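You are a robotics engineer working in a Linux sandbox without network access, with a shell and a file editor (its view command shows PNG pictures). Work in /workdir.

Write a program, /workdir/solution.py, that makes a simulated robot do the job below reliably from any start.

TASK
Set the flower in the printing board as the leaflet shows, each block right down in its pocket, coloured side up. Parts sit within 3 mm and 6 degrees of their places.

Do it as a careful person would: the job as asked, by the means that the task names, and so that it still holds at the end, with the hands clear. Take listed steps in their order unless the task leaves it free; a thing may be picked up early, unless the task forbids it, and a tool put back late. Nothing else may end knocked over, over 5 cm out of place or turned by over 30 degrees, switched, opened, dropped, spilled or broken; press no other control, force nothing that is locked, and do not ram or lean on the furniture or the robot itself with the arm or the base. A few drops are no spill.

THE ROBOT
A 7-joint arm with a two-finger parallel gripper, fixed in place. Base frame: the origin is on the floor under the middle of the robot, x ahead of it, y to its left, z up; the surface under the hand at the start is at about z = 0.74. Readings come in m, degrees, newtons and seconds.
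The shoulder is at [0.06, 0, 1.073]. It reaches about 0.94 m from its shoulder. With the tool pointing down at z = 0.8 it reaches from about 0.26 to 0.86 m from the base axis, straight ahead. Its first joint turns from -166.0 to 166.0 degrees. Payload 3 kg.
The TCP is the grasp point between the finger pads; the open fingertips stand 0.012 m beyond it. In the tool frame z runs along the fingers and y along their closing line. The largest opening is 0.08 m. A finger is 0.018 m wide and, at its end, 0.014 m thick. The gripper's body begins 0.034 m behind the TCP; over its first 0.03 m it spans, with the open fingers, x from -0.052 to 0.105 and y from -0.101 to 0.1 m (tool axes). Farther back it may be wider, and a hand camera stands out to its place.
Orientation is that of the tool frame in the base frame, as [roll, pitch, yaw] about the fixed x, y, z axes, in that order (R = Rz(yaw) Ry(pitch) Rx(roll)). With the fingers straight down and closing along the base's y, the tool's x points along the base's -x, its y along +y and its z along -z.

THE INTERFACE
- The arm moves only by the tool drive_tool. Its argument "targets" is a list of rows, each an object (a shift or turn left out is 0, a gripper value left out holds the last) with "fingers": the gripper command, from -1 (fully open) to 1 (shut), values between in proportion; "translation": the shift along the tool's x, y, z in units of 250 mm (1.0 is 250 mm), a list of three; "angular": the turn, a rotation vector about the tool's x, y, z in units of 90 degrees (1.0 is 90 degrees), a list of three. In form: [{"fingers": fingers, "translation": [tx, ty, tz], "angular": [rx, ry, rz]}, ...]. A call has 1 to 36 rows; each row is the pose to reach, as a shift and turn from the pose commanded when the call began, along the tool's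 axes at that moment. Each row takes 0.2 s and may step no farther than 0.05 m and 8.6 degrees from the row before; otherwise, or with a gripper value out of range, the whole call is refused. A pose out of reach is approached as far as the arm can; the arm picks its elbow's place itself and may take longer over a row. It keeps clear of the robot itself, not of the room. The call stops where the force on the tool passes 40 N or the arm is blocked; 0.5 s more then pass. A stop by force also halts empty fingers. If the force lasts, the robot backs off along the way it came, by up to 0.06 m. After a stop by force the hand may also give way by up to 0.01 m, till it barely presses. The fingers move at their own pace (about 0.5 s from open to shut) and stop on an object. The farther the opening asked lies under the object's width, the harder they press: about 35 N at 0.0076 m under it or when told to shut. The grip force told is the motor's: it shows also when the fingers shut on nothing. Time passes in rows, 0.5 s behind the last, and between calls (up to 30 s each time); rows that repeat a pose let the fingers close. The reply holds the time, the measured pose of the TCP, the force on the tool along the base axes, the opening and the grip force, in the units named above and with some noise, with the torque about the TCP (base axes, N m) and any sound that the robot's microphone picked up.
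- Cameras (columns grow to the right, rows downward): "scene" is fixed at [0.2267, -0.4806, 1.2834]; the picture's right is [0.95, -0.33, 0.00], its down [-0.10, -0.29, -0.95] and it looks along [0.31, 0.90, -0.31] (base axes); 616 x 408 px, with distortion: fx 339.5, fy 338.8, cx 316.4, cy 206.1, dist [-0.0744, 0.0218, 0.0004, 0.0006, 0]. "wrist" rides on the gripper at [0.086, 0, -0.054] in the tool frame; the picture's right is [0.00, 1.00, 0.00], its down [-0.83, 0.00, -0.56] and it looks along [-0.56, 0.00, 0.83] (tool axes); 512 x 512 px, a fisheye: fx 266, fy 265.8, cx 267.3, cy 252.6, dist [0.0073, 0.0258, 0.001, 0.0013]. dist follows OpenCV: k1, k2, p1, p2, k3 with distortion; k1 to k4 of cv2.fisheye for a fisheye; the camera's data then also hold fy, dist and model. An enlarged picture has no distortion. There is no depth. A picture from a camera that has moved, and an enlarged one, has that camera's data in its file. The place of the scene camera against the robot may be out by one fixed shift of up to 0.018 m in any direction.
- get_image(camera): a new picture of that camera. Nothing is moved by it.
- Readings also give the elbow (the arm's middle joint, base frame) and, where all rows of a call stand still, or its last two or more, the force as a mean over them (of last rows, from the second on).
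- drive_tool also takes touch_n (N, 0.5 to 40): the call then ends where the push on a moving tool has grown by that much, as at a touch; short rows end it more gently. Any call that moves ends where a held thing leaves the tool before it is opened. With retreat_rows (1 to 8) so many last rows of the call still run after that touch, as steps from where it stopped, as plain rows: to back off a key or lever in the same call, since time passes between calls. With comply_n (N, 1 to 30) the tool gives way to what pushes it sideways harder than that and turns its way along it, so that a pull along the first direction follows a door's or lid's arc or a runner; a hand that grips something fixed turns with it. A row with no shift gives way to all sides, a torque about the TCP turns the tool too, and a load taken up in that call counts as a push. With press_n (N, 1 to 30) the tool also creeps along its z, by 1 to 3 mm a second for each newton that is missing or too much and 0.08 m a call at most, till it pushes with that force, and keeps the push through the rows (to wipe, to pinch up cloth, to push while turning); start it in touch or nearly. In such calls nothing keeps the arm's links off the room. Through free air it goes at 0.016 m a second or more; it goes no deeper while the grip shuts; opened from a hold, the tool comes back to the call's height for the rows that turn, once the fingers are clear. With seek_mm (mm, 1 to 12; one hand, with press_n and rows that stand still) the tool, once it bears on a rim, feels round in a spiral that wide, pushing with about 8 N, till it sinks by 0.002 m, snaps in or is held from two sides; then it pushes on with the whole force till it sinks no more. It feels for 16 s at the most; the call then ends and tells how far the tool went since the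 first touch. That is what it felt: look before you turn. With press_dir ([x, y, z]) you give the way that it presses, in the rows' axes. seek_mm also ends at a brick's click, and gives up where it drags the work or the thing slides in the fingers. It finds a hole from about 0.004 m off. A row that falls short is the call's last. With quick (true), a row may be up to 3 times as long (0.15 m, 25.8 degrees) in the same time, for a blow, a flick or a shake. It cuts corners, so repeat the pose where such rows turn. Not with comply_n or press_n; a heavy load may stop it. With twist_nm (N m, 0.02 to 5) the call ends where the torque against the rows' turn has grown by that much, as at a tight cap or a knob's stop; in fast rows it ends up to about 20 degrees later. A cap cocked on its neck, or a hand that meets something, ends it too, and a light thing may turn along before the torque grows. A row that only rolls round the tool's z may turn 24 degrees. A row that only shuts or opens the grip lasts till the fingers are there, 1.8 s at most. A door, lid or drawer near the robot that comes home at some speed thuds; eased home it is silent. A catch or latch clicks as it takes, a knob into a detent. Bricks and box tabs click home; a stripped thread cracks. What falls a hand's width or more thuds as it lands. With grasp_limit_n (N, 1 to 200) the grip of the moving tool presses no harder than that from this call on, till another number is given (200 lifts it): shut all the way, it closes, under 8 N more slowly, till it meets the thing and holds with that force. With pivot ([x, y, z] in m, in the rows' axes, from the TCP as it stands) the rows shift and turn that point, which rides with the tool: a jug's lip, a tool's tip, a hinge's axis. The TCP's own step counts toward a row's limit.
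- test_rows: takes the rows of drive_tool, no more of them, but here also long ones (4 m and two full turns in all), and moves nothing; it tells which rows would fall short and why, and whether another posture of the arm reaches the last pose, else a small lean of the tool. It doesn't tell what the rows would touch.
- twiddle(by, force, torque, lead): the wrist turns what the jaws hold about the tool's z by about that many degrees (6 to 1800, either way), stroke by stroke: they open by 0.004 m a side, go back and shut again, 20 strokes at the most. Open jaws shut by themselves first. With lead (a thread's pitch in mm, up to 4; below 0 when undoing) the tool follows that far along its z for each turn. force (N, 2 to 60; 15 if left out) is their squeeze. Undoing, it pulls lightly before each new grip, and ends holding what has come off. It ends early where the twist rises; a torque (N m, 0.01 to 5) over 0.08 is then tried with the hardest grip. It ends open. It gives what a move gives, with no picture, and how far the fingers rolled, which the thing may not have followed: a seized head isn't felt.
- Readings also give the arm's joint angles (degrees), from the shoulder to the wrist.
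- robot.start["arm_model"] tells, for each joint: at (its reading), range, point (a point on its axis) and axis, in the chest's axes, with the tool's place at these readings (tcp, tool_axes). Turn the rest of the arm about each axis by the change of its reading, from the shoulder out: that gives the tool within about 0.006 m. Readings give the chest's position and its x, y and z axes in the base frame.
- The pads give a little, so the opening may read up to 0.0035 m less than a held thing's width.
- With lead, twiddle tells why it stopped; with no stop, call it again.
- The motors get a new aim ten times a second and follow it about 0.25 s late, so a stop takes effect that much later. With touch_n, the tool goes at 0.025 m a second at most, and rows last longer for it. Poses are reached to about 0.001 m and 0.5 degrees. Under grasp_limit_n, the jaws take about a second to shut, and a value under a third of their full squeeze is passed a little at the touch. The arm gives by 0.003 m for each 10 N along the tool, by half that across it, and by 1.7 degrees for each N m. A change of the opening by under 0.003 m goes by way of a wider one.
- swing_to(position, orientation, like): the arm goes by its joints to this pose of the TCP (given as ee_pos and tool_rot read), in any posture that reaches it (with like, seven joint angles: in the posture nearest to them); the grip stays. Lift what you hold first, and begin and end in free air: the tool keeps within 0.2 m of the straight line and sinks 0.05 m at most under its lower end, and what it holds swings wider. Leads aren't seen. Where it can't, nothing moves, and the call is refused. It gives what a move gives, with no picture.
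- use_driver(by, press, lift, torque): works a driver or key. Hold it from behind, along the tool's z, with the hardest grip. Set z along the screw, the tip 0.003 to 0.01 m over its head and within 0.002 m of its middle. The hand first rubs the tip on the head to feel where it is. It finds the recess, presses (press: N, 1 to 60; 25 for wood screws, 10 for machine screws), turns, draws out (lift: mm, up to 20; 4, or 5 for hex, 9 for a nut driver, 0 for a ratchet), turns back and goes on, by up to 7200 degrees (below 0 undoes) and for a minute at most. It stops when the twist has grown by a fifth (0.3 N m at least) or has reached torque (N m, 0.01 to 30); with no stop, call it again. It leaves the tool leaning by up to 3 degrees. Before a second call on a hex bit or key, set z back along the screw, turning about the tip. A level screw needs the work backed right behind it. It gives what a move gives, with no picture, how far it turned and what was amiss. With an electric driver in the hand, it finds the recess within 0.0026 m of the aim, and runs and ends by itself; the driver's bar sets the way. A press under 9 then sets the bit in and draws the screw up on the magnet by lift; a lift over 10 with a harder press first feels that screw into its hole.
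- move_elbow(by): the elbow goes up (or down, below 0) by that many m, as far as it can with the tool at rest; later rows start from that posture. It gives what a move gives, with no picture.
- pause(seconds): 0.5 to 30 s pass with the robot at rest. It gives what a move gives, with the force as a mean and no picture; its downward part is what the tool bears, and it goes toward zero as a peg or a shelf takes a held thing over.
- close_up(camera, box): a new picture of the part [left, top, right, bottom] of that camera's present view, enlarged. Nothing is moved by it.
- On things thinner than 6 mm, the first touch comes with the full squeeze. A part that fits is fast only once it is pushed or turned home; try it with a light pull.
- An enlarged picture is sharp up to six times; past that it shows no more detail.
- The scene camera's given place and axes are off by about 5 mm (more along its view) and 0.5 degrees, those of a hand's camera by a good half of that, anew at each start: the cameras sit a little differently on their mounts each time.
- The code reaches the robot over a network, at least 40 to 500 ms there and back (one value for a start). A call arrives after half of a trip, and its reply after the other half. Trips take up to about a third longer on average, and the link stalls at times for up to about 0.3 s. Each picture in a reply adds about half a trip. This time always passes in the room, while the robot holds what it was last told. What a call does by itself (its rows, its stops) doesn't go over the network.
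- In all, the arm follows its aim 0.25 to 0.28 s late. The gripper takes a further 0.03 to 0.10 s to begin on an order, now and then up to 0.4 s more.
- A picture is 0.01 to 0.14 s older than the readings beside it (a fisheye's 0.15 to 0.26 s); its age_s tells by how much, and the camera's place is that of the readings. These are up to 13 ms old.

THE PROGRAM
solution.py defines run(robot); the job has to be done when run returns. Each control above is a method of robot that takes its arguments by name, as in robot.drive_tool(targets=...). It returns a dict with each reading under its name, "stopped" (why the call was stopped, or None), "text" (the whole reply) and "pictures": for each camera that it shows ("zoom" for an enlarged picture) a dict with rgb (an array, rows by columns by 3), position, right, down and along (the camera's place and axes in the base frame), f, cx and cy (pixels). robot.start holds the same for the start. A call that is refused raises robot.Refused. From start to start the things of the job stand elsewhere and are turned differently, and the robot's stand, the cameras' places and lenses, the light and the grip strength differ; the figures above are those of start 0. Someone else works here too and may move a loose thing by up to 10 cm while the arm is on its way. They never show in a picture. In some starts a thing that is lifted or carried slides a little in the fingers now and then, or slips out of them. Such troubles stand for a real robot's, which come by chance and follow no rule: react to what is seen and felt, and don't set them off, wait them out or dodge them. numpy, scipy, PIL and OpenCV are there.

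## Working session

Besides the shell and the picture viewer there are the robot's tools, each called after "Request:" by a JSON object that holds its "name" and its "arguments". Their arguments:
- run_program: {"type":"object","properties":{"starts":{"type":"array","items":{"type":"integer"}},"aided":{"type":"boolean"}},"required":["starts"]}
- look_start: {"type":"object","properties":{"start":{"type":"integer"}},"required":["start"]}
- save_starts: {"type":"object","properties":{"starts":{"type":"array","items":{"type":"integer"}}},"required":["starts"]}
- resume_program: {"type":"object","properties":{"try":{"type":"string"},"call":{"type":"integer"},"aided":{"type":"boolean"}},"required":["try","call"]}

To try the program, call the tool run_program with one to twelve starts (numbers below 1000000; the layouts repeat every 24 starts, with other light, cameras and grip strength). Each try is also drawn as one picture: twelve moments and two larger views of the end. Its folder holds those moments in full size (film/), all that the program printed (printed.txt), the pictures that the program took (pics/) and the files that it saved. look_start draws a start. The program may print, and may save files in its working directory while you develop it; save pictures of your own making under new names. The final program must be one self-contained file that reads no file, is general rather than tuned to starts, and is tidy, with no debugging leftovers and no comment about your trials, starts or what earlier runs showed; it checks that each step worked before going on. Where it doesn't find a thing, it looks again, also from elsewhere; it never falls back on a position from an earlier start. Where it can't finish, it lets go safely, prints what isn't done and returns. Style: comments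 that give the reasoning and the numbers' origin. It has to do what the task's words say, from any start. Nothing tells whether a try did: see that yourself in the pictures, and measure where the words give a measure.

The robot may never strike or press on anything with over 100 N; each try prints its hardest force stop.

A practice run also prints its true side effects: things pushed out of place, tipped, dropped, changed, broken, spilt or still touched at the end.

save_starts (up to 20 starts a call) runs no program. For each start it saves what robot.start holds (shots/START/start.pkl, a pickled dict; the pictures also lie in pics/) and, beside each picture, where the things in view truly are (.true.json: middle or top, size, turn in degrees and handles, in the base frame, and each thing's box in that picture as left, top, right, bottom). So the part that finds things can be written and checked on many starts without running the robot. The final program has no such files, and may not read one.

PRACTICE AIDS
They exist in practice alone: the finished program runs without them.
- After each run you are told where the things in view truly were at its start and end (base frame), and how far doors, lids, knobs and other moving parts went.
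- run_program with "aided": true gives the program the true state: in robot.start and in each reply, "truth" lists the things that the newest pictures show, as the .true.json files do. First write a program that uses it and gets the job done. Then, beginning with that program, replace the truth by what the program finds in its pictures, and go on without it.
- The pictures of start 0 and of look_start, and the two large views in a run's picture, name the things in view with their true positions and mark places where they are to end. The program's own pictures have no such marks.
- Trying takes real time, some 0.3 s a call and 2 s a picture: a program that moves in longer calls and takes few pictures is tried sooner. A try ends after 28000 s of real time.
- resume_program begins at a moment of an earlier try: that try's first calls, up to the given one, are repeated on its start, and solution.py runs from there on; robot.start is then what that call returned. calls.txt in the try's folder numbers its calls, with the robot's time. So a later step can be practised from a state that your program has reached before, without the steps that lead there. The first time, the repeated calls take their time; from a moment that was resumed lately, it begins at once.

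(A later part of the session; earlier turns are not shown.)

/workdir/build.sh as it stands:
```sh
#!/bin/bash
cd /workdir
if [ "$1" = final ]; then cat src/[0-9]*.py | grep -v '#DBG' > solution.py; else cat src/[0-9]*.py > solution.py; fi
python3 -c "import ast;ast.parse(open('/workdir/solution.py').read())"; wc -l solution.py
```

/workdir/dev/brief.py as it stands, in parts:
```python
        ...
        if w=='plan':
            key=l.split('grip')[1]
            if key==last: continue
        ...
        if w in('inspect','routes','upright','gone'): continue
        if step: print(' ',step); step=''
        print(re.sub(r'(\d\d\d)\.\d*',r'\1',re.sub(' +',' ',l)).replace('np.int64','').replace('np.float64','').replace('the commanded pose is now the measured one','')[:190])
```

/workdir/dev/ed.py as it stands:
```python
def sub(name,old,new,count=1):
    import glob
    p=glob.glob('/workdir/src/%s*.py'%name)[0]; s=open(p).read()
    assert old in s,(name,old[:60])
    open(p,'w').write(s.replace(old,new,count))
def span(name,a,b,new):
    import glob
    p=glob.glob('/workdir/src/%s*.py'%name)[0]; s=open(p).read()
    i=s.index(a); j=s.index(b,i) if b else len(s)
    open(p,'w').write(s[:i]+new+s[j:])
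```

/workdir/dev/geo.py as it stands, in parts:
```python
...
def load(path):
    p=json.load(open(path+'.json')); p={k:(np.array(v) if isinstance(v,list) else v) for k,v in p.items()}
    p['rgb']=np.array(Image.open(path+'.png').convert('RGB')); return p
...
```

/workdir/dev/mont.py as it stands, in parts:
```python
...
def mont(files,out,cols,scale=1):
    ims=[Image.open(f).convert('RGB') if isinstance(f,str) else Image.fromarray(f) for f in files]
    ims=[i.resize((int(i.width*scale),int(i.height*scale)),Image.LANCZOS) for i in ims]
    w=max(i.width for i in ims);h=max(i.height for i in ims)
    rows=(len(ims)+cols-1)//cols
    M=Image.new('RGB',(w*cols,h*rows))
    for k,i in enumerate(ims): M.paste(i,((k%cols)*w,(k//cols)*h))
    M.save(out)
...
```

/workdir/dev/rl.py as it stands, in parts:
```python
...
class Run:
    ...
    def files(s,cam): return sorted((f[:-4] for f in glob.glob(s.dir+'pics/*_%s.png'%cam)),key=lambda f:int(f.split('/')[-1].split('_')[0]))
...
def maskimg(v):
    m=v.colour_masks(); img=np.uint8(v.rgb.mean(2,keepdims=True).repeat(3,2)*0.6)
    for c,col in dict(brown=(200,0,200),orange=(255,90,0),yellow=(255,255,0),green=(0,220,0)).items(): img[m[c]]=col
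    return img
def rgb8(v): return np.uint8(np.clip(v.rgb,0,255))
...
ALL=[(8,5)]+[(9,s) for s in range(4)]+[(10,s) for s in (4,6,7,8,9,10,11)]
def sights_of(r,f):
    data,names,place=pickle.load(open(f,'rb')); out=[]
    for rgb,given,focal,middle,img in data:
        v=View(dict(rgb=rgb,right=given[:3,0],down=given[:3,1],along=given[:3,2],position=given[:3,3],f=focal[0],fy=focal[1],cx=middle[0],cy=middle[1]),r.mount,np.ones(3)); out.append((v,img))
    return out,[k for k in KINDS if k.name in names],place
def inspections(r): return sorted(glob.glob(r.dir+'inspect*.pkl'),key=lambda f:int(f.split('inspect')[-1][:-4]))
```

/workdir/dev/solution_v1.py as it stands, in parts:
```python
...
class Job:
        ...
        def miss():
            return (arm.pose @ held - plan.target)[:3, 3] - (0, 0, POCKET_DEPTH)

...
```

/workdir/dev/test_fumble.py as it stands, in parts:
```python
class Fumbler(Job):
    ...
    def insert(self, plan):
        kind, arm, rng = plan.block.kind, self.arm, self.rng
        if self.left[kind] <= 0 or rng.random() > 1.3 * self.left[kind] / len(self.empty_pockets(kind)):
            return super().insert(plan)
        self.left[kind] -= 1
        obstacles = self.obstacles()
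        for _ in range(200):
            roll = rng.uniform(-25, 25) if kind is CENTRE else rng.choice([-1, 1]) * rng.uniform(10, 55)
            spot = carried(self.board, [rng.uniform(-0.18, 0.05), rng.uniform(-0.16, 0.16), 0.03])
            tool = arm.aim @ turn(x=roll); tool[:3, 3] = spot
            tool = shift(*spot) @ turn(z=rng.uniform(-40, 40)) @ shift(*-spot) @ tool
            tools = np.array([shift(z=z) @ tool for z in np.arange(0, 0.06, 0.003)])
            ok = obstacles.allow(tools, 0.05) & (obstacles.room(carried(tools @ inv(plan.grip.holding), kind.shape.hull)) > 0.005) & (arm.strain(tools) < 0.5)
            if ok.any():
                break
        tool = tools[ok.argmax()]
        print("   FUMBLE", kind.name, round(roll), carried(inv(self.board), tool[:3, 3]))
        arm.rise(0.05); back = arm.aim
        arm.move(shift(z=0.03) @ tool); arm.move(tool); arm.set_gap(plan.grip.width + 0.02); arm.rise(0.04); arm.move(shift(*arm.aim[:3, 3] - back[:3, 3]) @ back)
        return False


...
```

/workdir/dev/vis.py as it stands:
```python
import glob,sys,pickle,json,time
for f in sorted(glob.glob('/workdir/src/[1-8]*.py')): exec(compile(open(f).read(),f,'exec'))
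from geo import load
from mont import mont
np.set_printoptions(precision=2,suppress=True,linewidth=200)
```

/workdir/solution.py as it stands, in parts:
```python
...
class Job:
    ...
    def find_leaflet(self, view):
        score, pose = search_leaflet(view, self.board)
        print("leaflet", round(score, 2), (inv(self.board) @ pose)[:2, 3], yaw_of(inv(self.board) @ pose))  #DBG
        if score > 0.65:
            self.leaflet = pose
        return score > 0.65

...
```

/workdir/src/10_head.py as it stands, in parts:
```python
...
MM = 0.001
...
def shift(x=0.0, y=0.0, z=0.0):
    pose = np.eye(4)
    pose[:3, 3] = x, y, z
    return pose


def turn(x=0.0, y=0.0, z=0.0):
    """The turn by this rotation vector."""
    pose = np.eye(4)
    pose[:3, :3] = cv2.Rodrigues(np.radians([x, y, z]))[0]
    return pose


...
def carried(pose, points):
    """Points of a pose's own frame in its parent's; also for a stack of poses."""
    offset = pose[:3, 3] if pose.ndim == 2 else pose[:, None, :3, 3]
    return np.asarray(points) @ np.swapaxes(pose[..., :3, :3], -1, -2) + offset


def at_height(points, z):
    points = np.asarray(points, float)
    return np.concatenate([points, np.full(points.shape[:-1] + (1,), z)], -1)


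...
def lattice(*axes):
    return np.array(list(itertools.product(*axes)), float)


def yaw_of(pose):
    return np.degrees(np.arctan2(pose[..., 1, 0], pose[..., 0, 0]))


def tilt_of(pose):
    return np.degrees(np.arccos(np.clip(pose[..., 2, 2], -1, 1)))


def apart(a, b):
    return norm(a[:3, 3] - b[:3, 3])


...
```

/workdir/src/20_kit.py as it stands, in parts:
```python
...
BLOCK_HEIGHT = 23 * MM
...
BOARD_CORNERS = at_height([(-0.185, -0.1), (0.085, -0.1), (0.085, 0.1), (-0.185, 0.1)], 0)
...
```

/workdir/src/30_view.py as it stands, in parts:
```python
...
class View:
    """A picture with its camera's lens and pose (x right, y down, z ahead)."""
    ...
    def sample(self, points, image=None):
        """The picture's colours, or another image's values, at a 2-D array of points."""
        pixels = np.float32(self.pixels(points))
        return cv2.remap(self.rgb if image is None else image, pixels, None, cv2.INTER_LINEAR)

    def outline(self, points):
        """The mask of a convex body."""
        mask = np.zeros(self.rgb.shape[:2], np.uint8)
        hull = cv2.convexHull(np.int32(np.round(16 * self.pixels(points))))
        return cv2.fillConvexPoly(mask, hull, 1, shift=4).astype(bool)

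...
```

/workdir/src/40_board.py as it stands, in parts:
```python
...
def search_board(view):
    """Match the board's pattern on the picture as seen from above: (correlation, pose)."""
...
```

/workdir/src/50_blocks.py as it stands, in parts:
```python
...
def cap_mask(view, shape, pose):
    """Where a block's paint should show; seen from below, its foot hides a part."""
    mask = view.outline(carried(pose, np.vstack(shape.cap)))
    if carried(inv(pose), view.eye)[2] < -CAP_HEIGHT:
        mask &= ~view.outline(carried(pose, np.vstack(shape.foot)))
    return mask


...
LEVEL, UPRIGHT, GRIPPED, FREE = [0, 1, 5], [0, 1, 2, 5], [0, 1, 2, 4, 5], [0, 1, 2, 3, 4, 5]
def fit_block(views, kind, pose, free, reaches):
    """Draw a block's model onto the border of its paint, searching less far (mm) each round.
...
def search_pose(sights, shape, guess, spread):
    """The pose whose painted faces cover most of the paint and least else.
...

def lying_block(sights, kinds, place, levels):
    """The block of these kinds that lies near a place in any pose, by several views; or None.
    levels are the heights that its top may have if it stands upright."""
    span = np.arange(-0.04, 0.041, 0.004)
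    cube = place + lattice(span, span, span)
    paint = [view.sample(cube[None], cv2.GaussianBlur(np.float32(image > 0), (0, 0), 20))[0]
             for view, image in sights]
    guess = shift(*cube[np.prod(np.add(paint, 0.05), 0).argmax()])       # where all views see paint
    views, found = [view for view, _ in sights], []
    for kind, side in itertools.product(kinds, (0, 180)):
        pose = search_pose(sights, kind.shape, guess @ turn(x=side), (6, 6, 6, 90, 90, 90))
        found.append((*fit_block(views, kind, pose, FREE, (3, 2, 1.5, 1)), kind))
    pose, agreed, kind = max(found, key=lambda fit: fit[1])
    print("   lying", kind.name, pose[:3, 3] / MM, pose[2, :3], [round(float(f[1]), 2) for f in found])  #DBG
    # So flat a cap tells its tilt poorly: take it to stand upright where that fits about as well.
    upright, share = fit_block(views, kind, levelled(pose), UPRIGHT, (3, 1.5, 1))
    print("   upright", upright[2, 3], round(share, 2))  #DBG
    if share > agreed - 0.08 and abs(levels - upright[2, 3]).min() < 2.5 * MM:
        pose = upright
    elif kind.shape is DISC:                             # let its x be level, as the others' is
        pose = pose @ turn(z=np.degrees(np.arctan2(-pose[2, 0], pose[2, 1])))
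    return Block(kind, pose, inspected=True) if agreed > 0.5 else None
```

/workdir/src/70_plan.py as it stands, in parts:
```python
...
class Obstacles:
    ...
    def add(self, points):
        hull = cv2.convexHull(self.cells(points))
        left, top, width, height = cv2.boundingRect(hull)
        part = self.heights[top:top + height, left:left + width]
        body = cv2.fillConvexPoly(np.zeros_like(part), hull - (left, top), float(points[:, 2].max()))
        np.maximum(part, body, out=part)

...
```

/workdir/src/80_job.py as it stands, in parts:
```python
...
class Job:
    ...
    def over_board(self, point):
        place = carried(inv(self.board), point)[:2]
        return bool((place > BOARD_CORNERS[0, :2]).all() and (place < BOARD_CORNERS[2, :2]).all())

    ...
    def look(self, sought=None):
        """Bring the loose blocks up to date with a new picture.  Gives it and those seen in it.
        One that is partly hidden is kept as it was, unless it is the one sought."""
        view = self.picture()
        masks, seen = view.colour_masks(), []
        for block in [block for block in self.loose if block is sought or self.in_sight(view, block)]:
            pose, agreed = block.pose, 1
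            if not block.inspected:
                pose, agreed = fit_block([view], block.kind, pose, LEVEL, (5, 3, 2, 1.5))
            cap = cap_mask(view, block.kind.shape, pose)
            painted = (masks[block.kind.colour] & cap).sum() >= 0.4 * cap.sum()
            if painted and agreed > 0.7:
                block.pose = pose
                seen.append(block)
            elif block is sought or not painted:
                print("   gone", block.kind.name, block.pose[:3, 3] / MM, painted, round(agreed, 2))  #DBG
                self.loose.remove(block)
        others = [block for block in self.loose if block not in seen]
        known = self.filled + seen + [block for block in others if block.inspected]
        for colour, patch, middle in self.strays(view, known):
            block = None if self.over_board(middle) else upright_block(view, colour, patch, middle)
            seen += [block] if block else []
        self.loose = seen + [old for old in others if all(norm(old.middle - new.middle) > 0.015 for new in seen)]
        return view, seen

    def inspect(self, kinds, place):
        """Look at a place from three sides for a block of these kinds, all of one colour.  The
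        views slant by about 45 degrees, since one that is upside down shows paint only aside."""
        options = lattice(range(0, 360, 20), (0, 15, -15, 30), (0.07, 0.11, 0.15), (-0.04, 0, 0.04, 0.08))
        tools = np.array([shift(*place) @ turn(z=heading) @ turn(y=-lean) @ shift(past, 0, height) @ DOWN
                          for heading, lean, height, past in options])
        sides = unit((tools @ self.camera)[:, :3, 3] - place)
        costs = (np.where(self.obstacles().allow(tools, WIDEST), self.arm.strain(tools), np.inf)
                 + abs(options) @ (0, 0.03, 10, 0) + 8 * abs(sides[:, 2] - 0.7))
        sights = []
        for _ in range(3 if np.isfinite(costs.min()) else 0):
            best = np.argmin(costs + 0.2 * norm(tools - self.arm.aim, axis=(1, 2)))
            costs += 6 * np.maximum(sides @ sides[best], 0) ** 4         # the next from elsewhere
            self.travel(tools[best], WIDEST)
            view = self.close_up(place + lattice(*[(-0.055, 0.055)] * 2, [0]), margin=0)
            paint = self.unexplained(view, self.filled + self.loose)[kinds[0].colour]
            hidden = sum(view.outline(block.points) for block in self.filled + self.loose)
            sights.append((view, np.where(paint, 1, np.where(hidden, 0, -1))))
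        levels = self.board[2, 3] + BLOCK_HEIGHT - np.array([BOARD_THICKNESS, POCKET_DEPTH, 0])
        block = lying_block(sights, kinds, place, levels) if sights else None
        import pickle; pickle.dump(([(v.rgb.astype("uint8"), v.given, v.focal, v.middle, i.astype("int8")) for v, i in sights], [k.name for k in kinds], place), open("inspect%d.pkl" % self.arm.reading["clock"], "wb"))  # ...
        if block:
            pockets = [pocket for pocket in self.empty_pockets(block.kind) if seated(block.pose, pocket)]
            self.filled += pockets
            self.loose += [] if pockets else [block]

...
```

View /tmp/m.png

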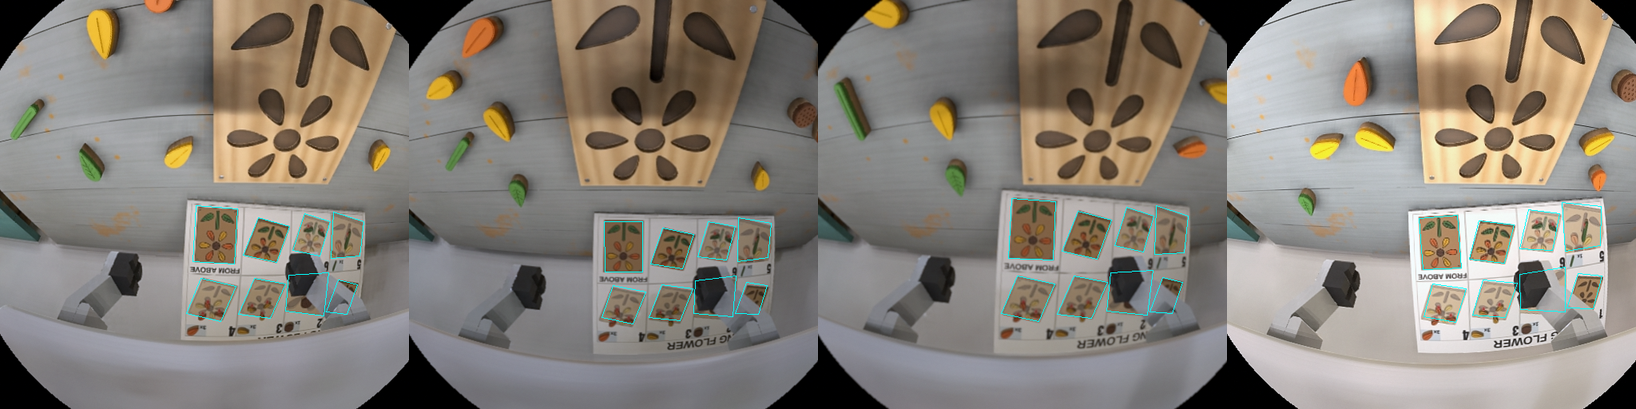

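```bash
cd /workdir/dev && python3 - <<'E'
from ed import *
sub('80','''        if score > 0.65:
            self.leaflet = pose
        return score > 0.65''','''        if score > 0.5:                                  # about 0.7 with a finger in the way
            self.leaflet = pose
        return score > 0.5''')
s=open('test_fumble.py').read()
s=s.replace("rng.uniform(10, 55)","rng.uniform(25, 75)").replace("np.arange(0, 0.06, 0.003)","np.arange(0, 0.09, 0.003)").replace("rng.uniform(-0.16, 0.16)","rng.uniform(-0.13, 0.13)")
open('test_fumble.py','w').write(s)
s=open('brief.py').read()
s=s.replace("key=l.split('grip')[1]","key=l.split()[1]").replace("if step: print(' ',step); step=''","if step and w in('FUMBLE','STOP'): print(' ',step); step=''")
open('brief.py','w').write(s)
E
cd /workdir && ./build.sh && (cat dev/test_fumble.py; echo "SEED, FUMBLES = 0, (0, 1, 1, 1, 1)") >> solution.py
```

```text
1366 solution.py
```

Request:
{"name": "run_program", "arguments": {"starts": [25,27,31,59], "aided": true}}

```text
start 25: the program ran to its end; ended at 1454 s after 790 calls; force stops 0; side effects: none; picture: runs/013_start25/film.png
truly, at the start (base frame, m): flower centre block middle [0.656, 0.066, 0.751], turned -163.0 degrees; yellow petal block middle [0.787, 0.054, 0.752], turned 29.0 degrees; orange petal block middle [0.58, -0.337, 0.752], turned 121.0 degrees; yellow petal block middle [0.624, -0.416, 0.752], turned 101.0 degrees; orange petal block middle [0.575, 0.07, 0.752], turned -174.0 degrees; yellow petal block middle [0.691, -0.346, 0.752], turned -164.0 degrees; orange petal block middle [0.671, 0.127, 0.752], turned -171.0 degrees; stalk block middle [0.734, -0.451, 0.751], turned -55.0 degrees; leaf block middle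 [0.833, -0.368, 0.752], turned -12.0 degrees; leaf block middle [0.71, 0.2, 0.752], turned 40.0 degrees
truly, at the end (base frame, m): flower centre block middle [0.725, -0.15, 0.763], turned -164.0 degrees; yellow petal block middle [0.772, -0.122, 0.764], turned 30.0 degrees; orange petal block middle [0.772, -0.177, 0.764], turned -31.0 degrees; yellow petal block middle [0.678, -0.122, 0.764], turned 150.0 degrees; orange petal block middle [0.725, -0.094, 0.764], turned 90.0 degrees; yellow petal block middle [0.726, -0.205, 0.764], turned -90.0 degrees; orange petal block middle [0.677, -0.177, 0.764], turned -148.0 degrees; stalk block middle [0.573, -0.114, 0.771], turned -25.0 degrees; leaf block middle [0.834, -0.371, 0.752], turned -7.0 degrees; leaf block middle [0.71, 0.2, 0.752], turned 40.0 degrees; flower leaflet middle [1.01, -0.032, 0.873], turned -92.0 degrees
                                                                                                                                                                                                                                                                                                                                                                                                                                                                                                                                                                                                                                                                                                                                                                                                                                                                                                                                                                                                                                                                                                                                                                                                                                                                                                                                                                                                                                                                                                                                                               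                                                                                                                                                                                                                                                                                                                                                                                                                                                                                                                                                                                                                                                                                                                                                                                                                                                                                                                                                                                                                                   .

start 27: the program ran to its end; ended at 694 s after 402 calls; force stops 0; side effects: none; picture: runs/013_start27/film.png
truly, at the start (base frame, m): flower centre block middle [0.464, 0.617, 0.751], turned -15.0 degrees; yellow petal block middle [0.497, 0.709, 0.752], turned 50.0 degrees; orange petal block middle [0.576, 0.293, 0.752], turned -141.0 degrees; yellow petal block middle [0.628, 0.161, 0.752], turned -6.0 degrees; orange petal block middle [0.308, 0.657, 0.752], turned -24.0 degrees; yellow petal block middle [0.708, 0.282, 0.752], turned -139.0 degrees; orange petal block middle [0.377, 0.704, 0.752], turned -8.0 degrees; stalk block middle [0.799, 0.297, 0.751], turned -139.0 degrees; leaf block middle [0.757, 0.402, 0.752], turned 98.0 degrees; leaf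 block middle [0.202, 0.718, 0.752], turned -102.0 degrees
truly, at the end (base frame, m): flower centre block middle [0.583, 0.513, 0.763], turned -4.0 degrees; yellow petal block middle [0.598, 0.565, 0.764], turned 75.0 degrees; orange petal block middle [0.637, 0.527, 0.764], turned 16.0 degrees; yellow petal block middle [0.623, 0.473, 0.764], turned -45.0 degrees; orange petal block middle [0.569, 0.46, 0.764], turned -105.0 degrees; yellow petal block middle [0.531, 0.499, 0.764], turned -166.0 degrees; orange petal block middle [0.545, 0.552, 0.764], turned 134.0 degrees; stalk block middle [0.494, 0.423, 0.764], turned -135.0 degrees; leaf block middle [0.451, 0.455, 0.764], turned 105.0 degrees; leaf block middle [0.525, 0.382, 0.764], turned -14.0 degrees; flower leaflet middle [0.71, 0.739, 0.873], turned -37.0 degrees
                                                                                                                                                                                                                                                                                                                                                                                                                                                                                                                                                                                                                                                                                                                                                                                                                                                                                                                                                                                                                                                                                                                                                                                                                                                                                                                                                                                                                                                                                                                                                                                                                  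                                                                                                                                                                                                                                                                                                                                                                                                                                                                                                                                                                                                                                                                                                                                                                                                                                                                                                                                                                                .

start 31: the program ran to its end; ended at 772 s after 409 calls; force stops 0; side effects: none; picture: runs/013_start31/film.png
truly, at the start (base frame, m): flower centre block middle [0.621, 0.216, 0.751], turned 92.0 degrees; yellow petal block middle [0.715, 0.211, 0.752], turned -45.0 degrees; orange petal block middle [0.647, -0.118, 0.752], turned -17.0 degrees; yellow petal block middle [0.734, -0.189, 0.752], turned -72.0 degrees; orange petal block middle [0.606, 0.287, 0.752], turned 28.0 degrees; yellow petal block middle [0.728, -0.112, 0.752], turned -120.0 degrees; orange petal block middle [0.796, 0.263, 0.752], turned -148.0 degrees; stalk block middle [0.674, -0.411, 0.751], turned 153.0 degrees; leaf block middle [0.872, -0.295, 0.752], turned -12.0 degrees; leaf block middle [0.672, 0.374, 0.752], turned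 158.0 degrees
truly, at the end (base frame, m): flower centre block middle [0.725, 0.05, 0.763], turned 92.0 degrees; yellow petal block middle [0.772, 0.077, 0.764], turned 30.0 degrees; orange petal block middle [0.772, 0.023, 0.764], turned -30.0 degrees; yellow petal block middle [0.725, -0.006, 0.764], turned -91.0 degrees; orange petal block middle [0.725, 0.105, 0.764], turned 89.0 degrees; yellow petal block middle [0.678, 0.077, 0.764], turned 150.0 degrees; orange petal block middle [0.677, 0.023, 0.764], turned -150.0 degrees; stalk block middle [0.599, 0.05, 0.764], turned 0.0 degrees; leaf block middle [0.591, 0.102, 0.764], turned 60.0 degrees; leaf block middle [0.591, -0.002, 0.764], turned -60.0 degrees; flower leaflet middle [0.979, 0.131, 0.873], turned -84.0 degrees
                                                                                                                                                                                                                                                                                                                                                                                                                                                                                                                                                                                                                                                                                                                                                                                                                                                                                                                                                                                                                                                                                                                                                                                                                                                                                                                                                                                                                                                                                                                                                                                                                                                                 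                                                                                                                                                                                                                                                                                                                                                                                                                                                                                                                                                                                                                                                                                                                                                                                                                                                                                                                                 .

start 59: the program ran to its end; ended at 518 s after 334 calls; force stops 0; side effects: none; picture: runs/013_start59/film.png
truly, at the start (base frame, m): flower centre block middle [0.369, -0.295, 0.751], turned -161.0 degrees; yellow petal block middle [0.662, -0.327, 0.752], turned -90.0 degrees; orange petal block middle [0.248, -0.494, 0.752], turned 138.0 degrees; yellow petal block middle [0.253, -0.601, 0.752], turned -80.0 degrees; orange petal block middle [0.643, -0.252, 0.752], turned 43.0 degrees; yellow petal block middle [0.385, -0.666, 0.752], turned 22.0 degrees; orange petal block middle [0.717, -0.43, 0.752], turned 88.0 degrees; stalk block middle [0.165, -0.663, 0.751], turned 17.0 degrees; leaf block middle [0.369, -0.813, 0.752], turned -19.0 degrees; leaf block middle [0.783, -0.246, 0.752], turned -6.0 degrees
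truly, at the end (base frame, m): flower centre block middle [0.513, -0.513, 0.763], turned -146.0 degrees; yellow petal block middle [0.474, -0.552, 0.764], turned -136.0 degrees; orange petal block middle [0.459, -0.498, 0.764], turned 165.0 degrees; yellow petal block middle [0.565, -0.527, 0.764], turned -16.0 degrees; orange petal block middle [0.656, -0.524, 0.751], turned 18.0 degrees; yellow petal block middle [0.498, -0.459, 0.764], turned 105.0 degrees; orange petal block middle [0.552, -0.474, 0.764], turned 44.0 degrees; stalk block middle [0.165, -0.663, 0.751], turned 17.0 degrees; leaf block middle [0.369, -0.813, 0.752], turned -19.0 degrees; leaf block middle [0.783, -0.246, 0.752], turned -6.0 degrees; flower leaflet middle [0.706, -0.697, 0.873], turned -130.0 degrees
                                                                                                                                                                                                                                                                                                                                                                                                                                                                                                                                                                                                                                                                                                                                                                                                                                                                                                                                                                                                                                                                                                                                                                                                                                                                                                                                                                                                                                                                                                                                                                                                                                                                 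                                                                                                                                                                                                                                                                                                                                                                                                                                                                                                                                                                                                                                                                                                                                                                                                                                                                                                                                 .
```

```bash
cd /workdir/dev; python3 brief.py 13 | grep -v "^ MINE" | cut -c1-130 | awk '/^####/{n=0} n++<48'
```

```text
#### 013_start25 pics 222 | b0.85 l0.78 l0.69 yoyoyo ['[ 725.2  -149.57  760.0.97']
  held min 0.9 sits min 0.97 seeks 6 steps 16
 sought [ 1.76 -1.44 4.84]
 held [-0.32 -0.65 -1.15] [-0.05 8. -2.15] 0.9
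  == yellow petal 150.4
 FUMBLE yellow petal 60 [-0.11 -0.08 0.08]
 gripped 0.0266 0.02785108889651321 [-1.46 2.68 0.02]
  == orange petal 213.9
 FUMBLE orange petal 35 [ 0. -0.07 0.05]
 lying orange petal [ 812 -346 753] [-0.18 -0.98 -0. ] [0.89, 0.89]
 TRUE orange petal block [0.81, -0.336, 0.752] tilt 90 board [ 0.09 -0.19]
 held [-0.13 -0.62 1.07] [-0.02 -0.31 -5.16] 0.95
 plan orange petal 19.19 DETOUR [ 0.55 -0.05 0.77] [ 812 -346 753] -163 grip [-180 0. -100] 0.018
 lying orange petal [546 -48.11 753] [-0.17 -0.99 -0.01] [0.81, 0.81]
 TRUE orange petal block [0.546, -0.037, 0.752] tilt 90 board [-0.18 0.11]
 plan orange petal 12.69 DETOUR [ 0.54 -0.24 0.77] [546 -48.11 753] -177 grip [170 -0. -90.] 0.016
 NOT TAKEN [1.78 1.82 9.68] [-58.6, 34.6, 31.9, 125, -44.3, 38.8, -19.8]
 plan orange petal 18.25 DETOUR [ 0.56 -0.33 0.76] [ 514 -233 763] -122 grip [180 -0. -10.] 0.018
  == stalk 470.0
 STOP 482 stopped in row 1: the held thing left the tool;  [0.7342, -0.4494, 0.8151] [-39.1, 61.6, 9.6, 64.5, -21.1, 41.7, 34.4]
  == stalk 486.7
 FUMBLE stalk -72 [-0.15 0. 0.1 ]
 lying stalk [ 566 -110 760] [ 0. 0.01 -1. ] [0.78, 0.28]
 TRUE stalk block [0.573, -0.114, 0.771] tilt 180 board [-0.15 0.03]
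 plan stalk 6.0 DETOUR [ 0.55 -0.04 0.76] [ 566 -110 760] 154 grip [ 0. 0. -180] 0.016
 lying stalk [ 571 -113 761] [ 0. 0.02 -1. ] [0.84, 0.78]
 TRUE stalk block [0.573, -0.114, 0.771] tilt 180 board [-0.15 0.03]
 plan stalk 6.0 DETOUR [ 0.55 -0.25 0.76] [ 571 -113 761] 154 grip [180 0. 180] 0.016
 lying stalk [ 561 -108 761] [ 0. 0.02 -1. ] [0.29, 0.72]
 TRUE stalk block [0.573, -0.114, 0.771] tilt 180 board [-0.15 0.03]
 plan stalk 6.0 DETOUR [ 0.55 -0.04 0.76] [ 561 -108 761] 154 grip [ 0. 0. -180] 0.016
 lying stalk [ 573 -114 761] [ 0. 0.01 -1. ] [0.97, 0.58]
 TRUE stalk block [0.573, -0.114, 0.771] tilt 180 board [-0.15 0.03]
 plan stalk 6.0 DETOUR [ 0.55 -0.04 0.76] [ 573 -114 761] 154 grip [ 0. 0. -180] 0.016
 lying stalk [ 573 -114 761 ] [ 0. 0.01 -1. ] [0.96, 0.55]
 TRUE stalk block [0.573, -0.114, 0.771] tilt 180 board [-0.15 0.03]
 plan stalk 6.0 DETOUR [ 0.55 -0.04 0.76] [ 573 -114 761 ] 154 grip [ 0. 0. -180] 0.016
 lying stalk [ 562 -109 761] [ 0. 0.01 -1. ] [0.74, 0.69]
 TRUE stalk block [0.573, -0.114, 0.771] tilt 180 board [-0.15 0.03]
 plan stalk 6.0 DETOUR [ 0.55 -0.25 0.76] [ 562 -109 761] 154 grip [180 0. 180] 0.016
 lying stalk [ 560 -108 761] [ 0. 0.01 -1. ] [0.72, 0.23]
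 TRUE stalk block [0.573, -0.114, 0.771] tilt 180 board [-0.15 0.03]
 lying stalk [ 568 -111 761] [ 0. 0.01 -1. ] [0.79, 0.55]
 TRUE stalk block [0.573, -0.114, 0.771] tilt 180 board [-0.15 0.03]
 plan stalk 6.0 DETOUR [ 0.55 -0.04 0.76] [ 568 -111 761] 154 grip [ 0. 0. -180] 0.016
 lying stalk [ 569 -112 760] [ 0. 0.01 -1. ] [0.81, 0.73]
 TRUE stalk block [0.573, -0.114, 0.771] tilt 180 board [-0.15 0.03]
 plan stalk 6.0 DETOUR [ 0.55 -0.04 0.76] [ 569 -112 760] 154 grip [ 0. 0. -180] 0.016
#### 013_start27 pics 79 | b0.85 l0.84 l0.77 yoyoyo ['[583.38 512.49 759.78]0.98']
  held min 0.84 sits min 0.93 seeks 6 steps 21
 held [ 1.53 -0.14 -6.51] [ 0. -1.71 -0. ] 0.93
 held [-0.05 -1.09 1.13] [ 0.01 0.35 -5.17] 0.84
 plan yellow petal 4.99 direct [497 709 762] -129 grip [180 -20. 0.] 0.016
  == yellow petal 133.3
 FUMBLE yellow petal 48 [-0.09 0.05 0.07]
 lying yellow petal [428 491 773] [-0.09 1. -0. ] [0.91, 0.91]
 TRUE yellow petal block [0.44, 0.49, 0.773] tilt 90 board [-0.12 0.09]
 plan yellow petal 28.5 DETOUR [0.33 0.54 0.76] [428 491 773] -95.4 grip [-90. -30. 10.] 0.018
 pushed [0.28 0.36 0.2 ] [-1.5, -2.0, 4.9]
  == orange petal 233.5
 FUMBLE orange petal 48 [ 0.02 -0.1 0.08]
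 lying orange petal [758 379 753] [-0.09 0.99 0.05] [0.67, 0.84]
 TRUE orange petal block [0.746, 0.381, 0.753] tilt 90 board [ 0.02 -0.21]
 plan orange petal 18.25 DETOUR [0.51 0.32 0.77] [758 379 753] 81.0 grip [ 0. 0. -100] 0.018
 lying orange petal [507 324 752] [-0.32 0.95 -0. ] [0.69, 0.35]
 TRUE orange petal block [0.499, 0.317, 0.752] tilt 90 board [-0.2 -0.08]
 plan orange petal 12.69 DETOUR [0.51 0.32 0.77] [507 324 752] 132 grip [ 10. 0. -90.] 0.016
  == orange petal 433.7
 STOP 444 stopped in row 1: the held thing left the tool;  [0.6049, 0.2757, 0.8142] [19.2, 31.9, 7.3, 117, -7.7, 26.4, 2.0]
 sought [2.77 0.46 2.11]
  == stalk 477.8
 STOP 492 stopped in row 9: the held thing left the tool;  [0.6802, 0.3464, 0.8153] [19.7, 44.1, 10.0, 96.5, -8.0, 29.8, -9.4]
  == stalk 495.3
 FUMBLE stalk 70 [-0.07 -0.12 0.09]
 plan stalk 22.69 DETOUR [0.6 0.27 0.76] [618 382 762] 49.0 grip [ 15. -10. 10.] 0.018
 gripped 0.015 0.01752471519013471 [ 2. -2.93 0.47]
 gripped 0.029 0.029888053438433933 [-0.03 1.75 2.52]
  == leaf 585.2
 FUMBLE leaf 29 [-0.11 0.05 0.03]
 lying leaf [495 478 783] [ 0. -0.03 1. ] [0.86, 0.86]
 TRUE leaf block [0.496, 0.478, 0.772] tilt 0 board [-0.09 0.04]
 sits [1.03 1.33] -0.6 0.96
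filled 10 693
#### 013_start31 pics 84 | b0.56 l0.91 l0.75 yoyoyo ['[724.59  49.53 759.91]0.98']
  held min 0.92 sits min 0.86 seeks 2 steps 20
  == yellow petal 84.8
 FUMBLE yellow petal -49 [-0.02 -0.04 0.06]
 lying yellow petal [705 15.39 783] [-0. 0.02 1. ] [0.98, 0.98]
 TRUE yellow petal block [0.705, 0.015, 0.772] tilt 0 board [-0.02 -0.03]
 plan yellow petal 10.0 DETOUR [ 0.62 -0.21 0.76] [705 15.31 783] 149 grip [-90. -0. 0.] 0.016
  == orange petal 251.6
 FUMBLE orange petal -50 [ 0.01 -0.08 0.05]
 lying orange petal [720 -11.27 798] [0. 0.01 1. ] [0.96, 0.96]
 TRUE orange petal block [0.721, -0.011, 0.786] tilt 0 board [-0. -0.06]
  == orange petal 365.5
 STOP 380 stopped in row 11: the held thing left the tool;  [0.6988, 0.1562, 0.7979] [0.5, 42.1, 14.4, 100, -16.0, 39.3, -51.1]
  == stalk 411.5
 FUMBLE stalk 33 [0.03 0.05 0.05]
 lying stalk [773 148 767] [0. 1. 0.01] [0.99, 0.99]
 TRUE stalk block [0.766, 0.14, 0.767] tilt 90 board [0.04 0.09]
 plan stalk 7.5 DETOUR [ 0.54 -0.04 0.77] [773 148 767] 138 grip [ 0. 0. -90.] 0.005
 pushed [ 0.64 0.14 -0.39] [0.9, -1.5, 4.4]
 plan leaf 6.37 direct [ 872 -297 762] -15.1 grip [ 0. -20. 0.] 0.016
  == leaf 593.9
 FUMBLE leaf -67 [-0.05 0.03 0.1 ]
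 lying leaf [516 306 753] [-0.12 0.99 -0.01] [0.99, 0.99]
 TRUE leaf block [0.51, 0.316, 0.753] tilt 90 board [-0.22 0.27]
 plan leaf 6.0 DETOUR [ 0.54 -0.03 0.77] [516 306 753] 40.6 grip [ 0. 0. -90.] 0.016
 pushed [ 0.33 0.19 -0.81] [-0.1, 2.7, 4.2]
filled 10 772
#### 013_start59 pics 89 | b0.86 l0.93 l0.73 yoyoyo ['[ 512.17 -512.23  759.0.98']
  held min 0.82 sits min 0.97 seeks 4 steps 10
  == yellow petal 103.5
 FUMBLE yellow petal -42 [-0.12 -0.07 0.04]
 lying yellow petal [ 399 -483 783] [-0. -0.01 1. ] [0.99, 0.99]
 TRUE yellow petal block [0.399, -0.484, 0.772] tilt 0 board [-0.1 -0.06]
  == orange petal 207.0
 FUMBLE orange petal 59 [0.04 0.07 0.08]
 lying orange petal [ 679 -524 753] [-0.08 1. 0.01] [0.97, 0.97]
 TRUE orange petal block [0.69, -0.529, 0.753] tilt 90 board [0.14 0.11]
 plan orange petal 61.0 DETOUR [ 0.66 -0.49 0.75] [ 679 -524 753] -111 grip [ 35. 47. -66.] 0.08
 lying orange petal [ 663 -532 736] [-0.1 -0.05 -0.99] [0.34, 0.33]
 TRUE orange petal block [0.656, -0.524, 0.751] tilt 180 board [0.11 0.09]
 lying orange petal [ 664 -532 736] [-0.11 -0.02 -0.99] [0.34, 0.34]
 TRUE orange petal block [0.656, -0.524, 0.751] tilt 180 board [0.11 0.09]
Not done: no orange petal is found where it can be gripped
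```

```bash
cd /workdir/dev && cat > t16.py <<'E'
from rl import *
out=[]
for n,st,i in ((13,59,2),(13,25,4)):
    r=Run(n,st); fs=inspections(r)
    s,k,p=sights_of(r,fs[i]); out+=[rgb8(v) for v,_ in s]+[maskimg(v) for v,_ in s]
mont(out,'/tmp/m.png',6,.55)
E
python3 t16.py
```

```text
(no output)
```

View /tmp/m.png

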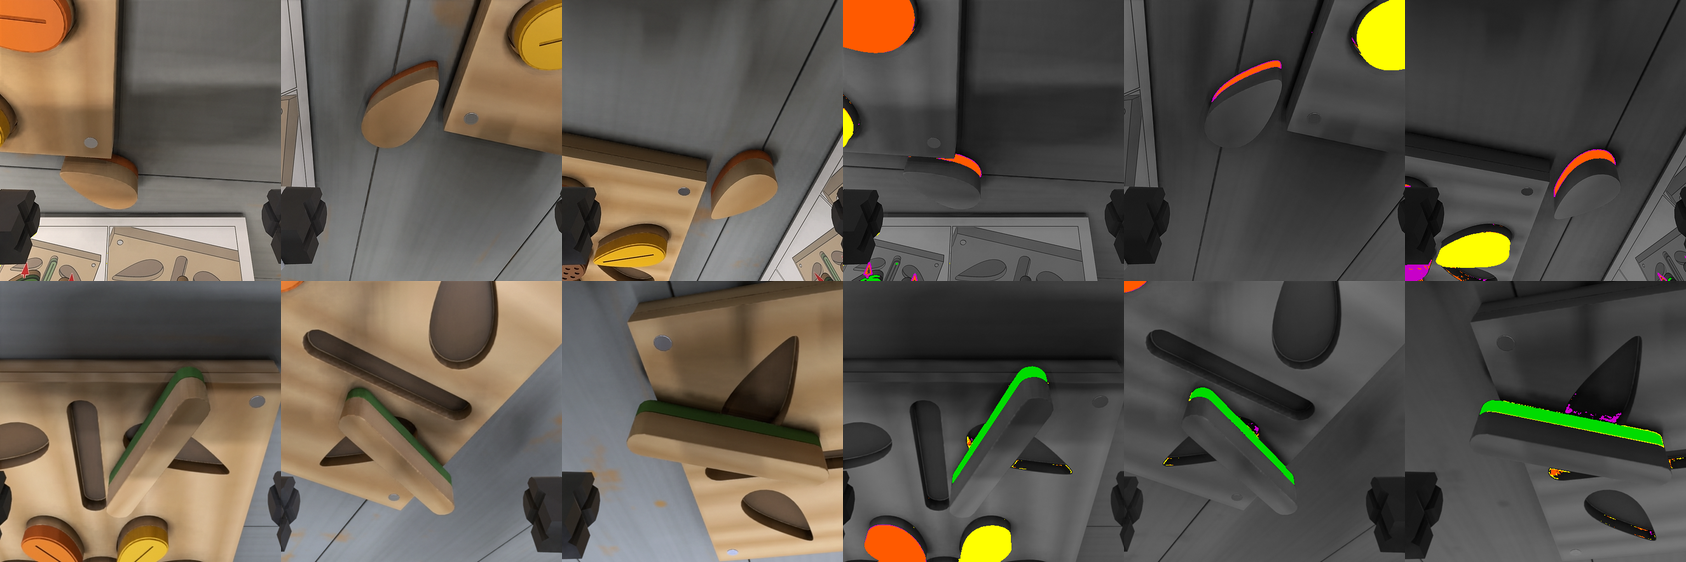

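```bash
cd /workdir/dev && python3 - <<'E'
from ed import *
span('50','def lying_block(','    pose, agreed, kind = max(found','''def lying_block(sights, kinds, place, levels):
    """The block of these kinds that lies near a place in any pose, by several views; or None.
    levels are the heights of what it may lie flat on."""
    span = np.arange(-0.04, 0.041, 0.004)
    cube = place + lattice(span, span, span)
    paint = [view.sample(cube[None], cv2.GaussianBlur(np.float32(image > 0), (0, 0), 20))[0]
             for view, image in sights]
    x, y, z = cube[np.prod(np.add(paint, 0.05), 0).argmax()]             # where all views see paint
    # Upside down it shows just a narrow band, which a search of all poses would miss.
    guesses = ([(shift(x, y, z) @ turn(x=side), (6, 6, 6, 90, 90, 90)) for side in (0, 180)]
               + [(shift(x, y, level) @ turn(x=180), (12, 12, 1, 2, 2, 120)) for level in levels])
    views, found = [view for view, _ in sights], []
    for kind, (guess, spread) in itertools.product(kinds, guesses):
        pose = search_pose(sights, kind.shape, guess, spread)
        found.append((*fit_block(views, kind, pose, FREE, (3, 2, 1.5, 1)), kind))
''')
sub('50','abs(levels - upright[2, 3])','abs(levels + BLOCK_HEIGHT - upright[2, 3])')
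sub('80','self.board[2, 3] + BLOCK_HEIGHT - np.array','self.board[2, 3] - np.array')
sub('80','''            hidden = sum(view.outline(block.points) for block in self.filled + self.loose)
''','''            hidden = sum(view.outline(body) for body in bodies)
''')
sub('80','''        sights = []
        for _ in range(3 if''','''        sights, bodies = [], [block.points for block in self.filled + self.loose]
        if not self.over_board(place):
            bodies.append(carried(self.board, BOARD_CORNERS))
        for _ in range(3 if''')
sub('80','''            cap = cap_mask(view, block.kind.shape, pose)
            painted''','''            cap = cv2.erode(np.uint8(cap_mask(view, block.kind.shape, pose)), np.ones((5, 5))) > 0
            painted''')
E
cat > t18.py <<'E'
from rl import *
for n,st,idx in ((13,59,(2,3)),(13,25,(2,3,4,7,8)),(12,25,(6,8,9,10))):
    r=Run(n,st); fs=inspections(r)
    for i in idx:
        s,k,p=sights_of(r,fs[i]); q=carried(inv(r.board),p)
        if not(-.185<q[0]<.085 and abs(q[1])<.1): s=[(v,np.where((im<0)&v.outline(carried(r.board,BOARD_CORNERS)),0,im)) for v,im in s]
        b=lying_block(s,k,p,r.board[2,3]-np.array([.02,.008,0])); print(n,st,b and (b.pose[:3,3]/MM,round(tilt_of(b.pose))))
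E
time python3 t18.py | grep -v upright
```

```text
   lying orange petal [ 655.16 -523.85  740.51] [ 0.  0. -1.] [0.37, 0.38, 0.82, 0.34, 0.17]
13 59 (array([ 655.16, -523.85,  740.51]), 180)
   lying orange petal [ 655.23 -523.79  740.36] [ 0.    0.01 -1.  ] [0.41, 0.36, 0.82, 0.35, 0.0]
13 59 (array([ 655.23, -523.79,  740.36]), 180)
   lying stalk [ 573.21 -114.19  761.02] [ 0. -0. -1.] [0.78, 0.28, 0.32, 0.33, 0.97]
13 25 (array([ 573.21, -114.19,  761.02]), 180)
   lying stalk [ 573.38 -114.23  761.03] [ 0.    0.02 -1.  ] [0.84, 0.78, 0.32, 0.49, 0.97]
13 25 (array([ 573.38, -114.23,  761.03]), 179)
   lying stalk [ 573.43 -114.15  761.04] [-0.   -0.02 -1.  ] [0.29, 0.72, 0.32, 0.32, 0.97]
13 25 (array([ 573.43, -114.15,  761.04]), 179)
   lying stalk [ 573.21 -114.19  761.07] [ 0.    0.01 -1.  ] [0.74, 0.69, 0.37, 0.33, 0.97]
13 25 (array([ 573.21, -114.19,  761.07]), 179)
   lying stalk [ 573.05 -114.02  761.15] [-0.    0.01 -1.  ] [0.72, 0.23, 0.37, 0.35, 0.97]
13 25 (array([ 573.05, -114.02,  761.15]), 179)
   lying orange petal [ 666.82 -288.15  739.47] [ 0.02  0.04 -1.  ] [0.32, 0.32, 0.76, 0.76, 0.0]
12 25 (array([ 666.82, -288.15,  739.47]), 178)
   lying orange petal [ 666.84 -288.2   739.51] [ 0.02  0.02 -1.  ] [0.31, 0.57, 0.81, 0.0, 0.0]
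12 25 (array([ 666.84, -288.2 ,  739.51]), 178)
   lying orange petal [ 667.   -288.37  738.93] [ 0.01  0.04 -1.  ] [0.34, 0.36, 0.79, 0.79, 0.36]
12 25 (array([ 667.  , -288.37,  738.93]), 178)
   lying stalk [ 737.76 -448.02  761.56] [0.   0.74 0.67] [0.9, 0.89, 0.43, 0.5, 0.5]
12 25 (array([ 734.87, -450.82,  762.44]), 0)
real	0m47.707s
user	0m45.385s
sys	0m3.299s
```

```bash
cd /workdir/dev && cat > t19.py <<'E'
from rl import *
for n,st in ALL+[(12,25),(12,28),(12,30),(12,35),(13,27),(13,31),(13,59),(11,29)]:
    r=Run(n,st); out=[]
    for f in r.files('scene')[:1]+r.files('wrist')[:2]:
        v=View(load(f)); s,p=search_board(v); out.append('%s %.2f %3.0f %3.0f |'%(f.split('/')[-1],s,apart(p,r.board)/MM,abs(yaw_of(inv(p)@r.board))))
    print(st,*out)
E
time python3 t19.py
```

```text
5 000_scene 0.46   4   1 | 000_wrist 0.51   3   0 | 003_wrist 0.61   2   0 |
0 000_scene 0.46  23   1 | 000_wrist 0.54   5   0 | 003_wrist 0.52   1   0 |
1 000_scene 0.82  14   1 | 000_wrist 0.72   6   0 | 004_wrist 0.83   4   0 |
2 000_scene 0.65   7   1 | 000_wrist 0.71   2   0 | 003_wrist 0.62   2   0 |
3 000_scene 0.64   4   1 | 000_wrist 0.64   3   0 | 003_wrist 0.82   4   0 |
4 000_scene 0.58   7   1 | 000_wrist 0.33 989  81 | 004_wrist 0.55   4   0 |
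6 000_scene 0.54   9   0 | 000_wrist 0.55   3   0 | 003_wrist 0.62   1   0 |
7 000_scene 0.48  16   1 | 000_wrist 0.60   3   0 | 003_wrist 0.62   5   0 |
8 000_scene 0.67   6   1 | 000_wrist 0.84   7   0 | 003_wrist 0.71   4   0 |
9 000_scene 0.54   6   1 | 000_wrist 0.48   2   0 | 004_wrist 0.59   2   0 |
10 000_scene 0.37  18   1 | 000_wrist 0.58   7   0 | 003_wrist 0.58   6   0 |
11 000_scene 0.65  15   1 | 000_wrist 0.78   4   1 | 004_wrist 0.86   5   0 |
25 000_scene 0.66  14   1 | 000_wrist 0.84   7   0 | 003_wrist 0.85   4   0 |
28 000_scene 0.55  13   1 | 000_wrist 0.53   9   1 | 004_wrist 0.64   5   0 |
30 000_scene 0.50   8   1 | 000_wrist 0.54   7   0 | 003_wrist 0.56   3   0 |
35 000_scene 0.84  13   1 | 000_wrist 0.85  10   0 | 003_wrist 0.83  10   0 |
27 000_scene 0.84   9   1 | 000_wrist 0.77   2   0 | 004_wrist 0.85   2   0 |
31 000_scene 0.53  21   1 | 000_wrist 0.38  12   0 | 004_wrist 0.56   4   0 |
59 000_scene 0.78  18   1 | 000_wrist 0.86   9   0 | 003_wrist 0.86   7   0 |
29 000_scene 0.31 511  61 | 000_wrist 0.53   8   0 | 003_wrist 0.56   5   0 |
real	0m19.525s
user	0m19.310s
sys	0m0.292s
```

```bash
cd /workdir/dev && cat > t20.py <<'E'
from rl import *
out=[];o2=[]
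for n,st,i in ((9,0,1),(13,31,0),(13,31,1),(10,4,1),(13,59,1)):
    r=Run(n,st); v=View(load(r.files('wrist')[i]))
    g=carried(r.board,at_height(np.dstack(np.meshgrid(np.arange(-.26,.16,.0015),np.arange(-.21,.21,.0015))),0))
    plan=v.sample(g); out.append(np.uint8(np.clip(plan,0,255))); w=np.maximum(plan[...,0]-plan[...,2],0); o2.append(np.uint8(np.clip(w*1.5,0,255))[...,None].repeat(3,2))
mont(out+o2,'/tmp/m.png',5,1)
E
python3 t20.py
```

```text
(no output)
```

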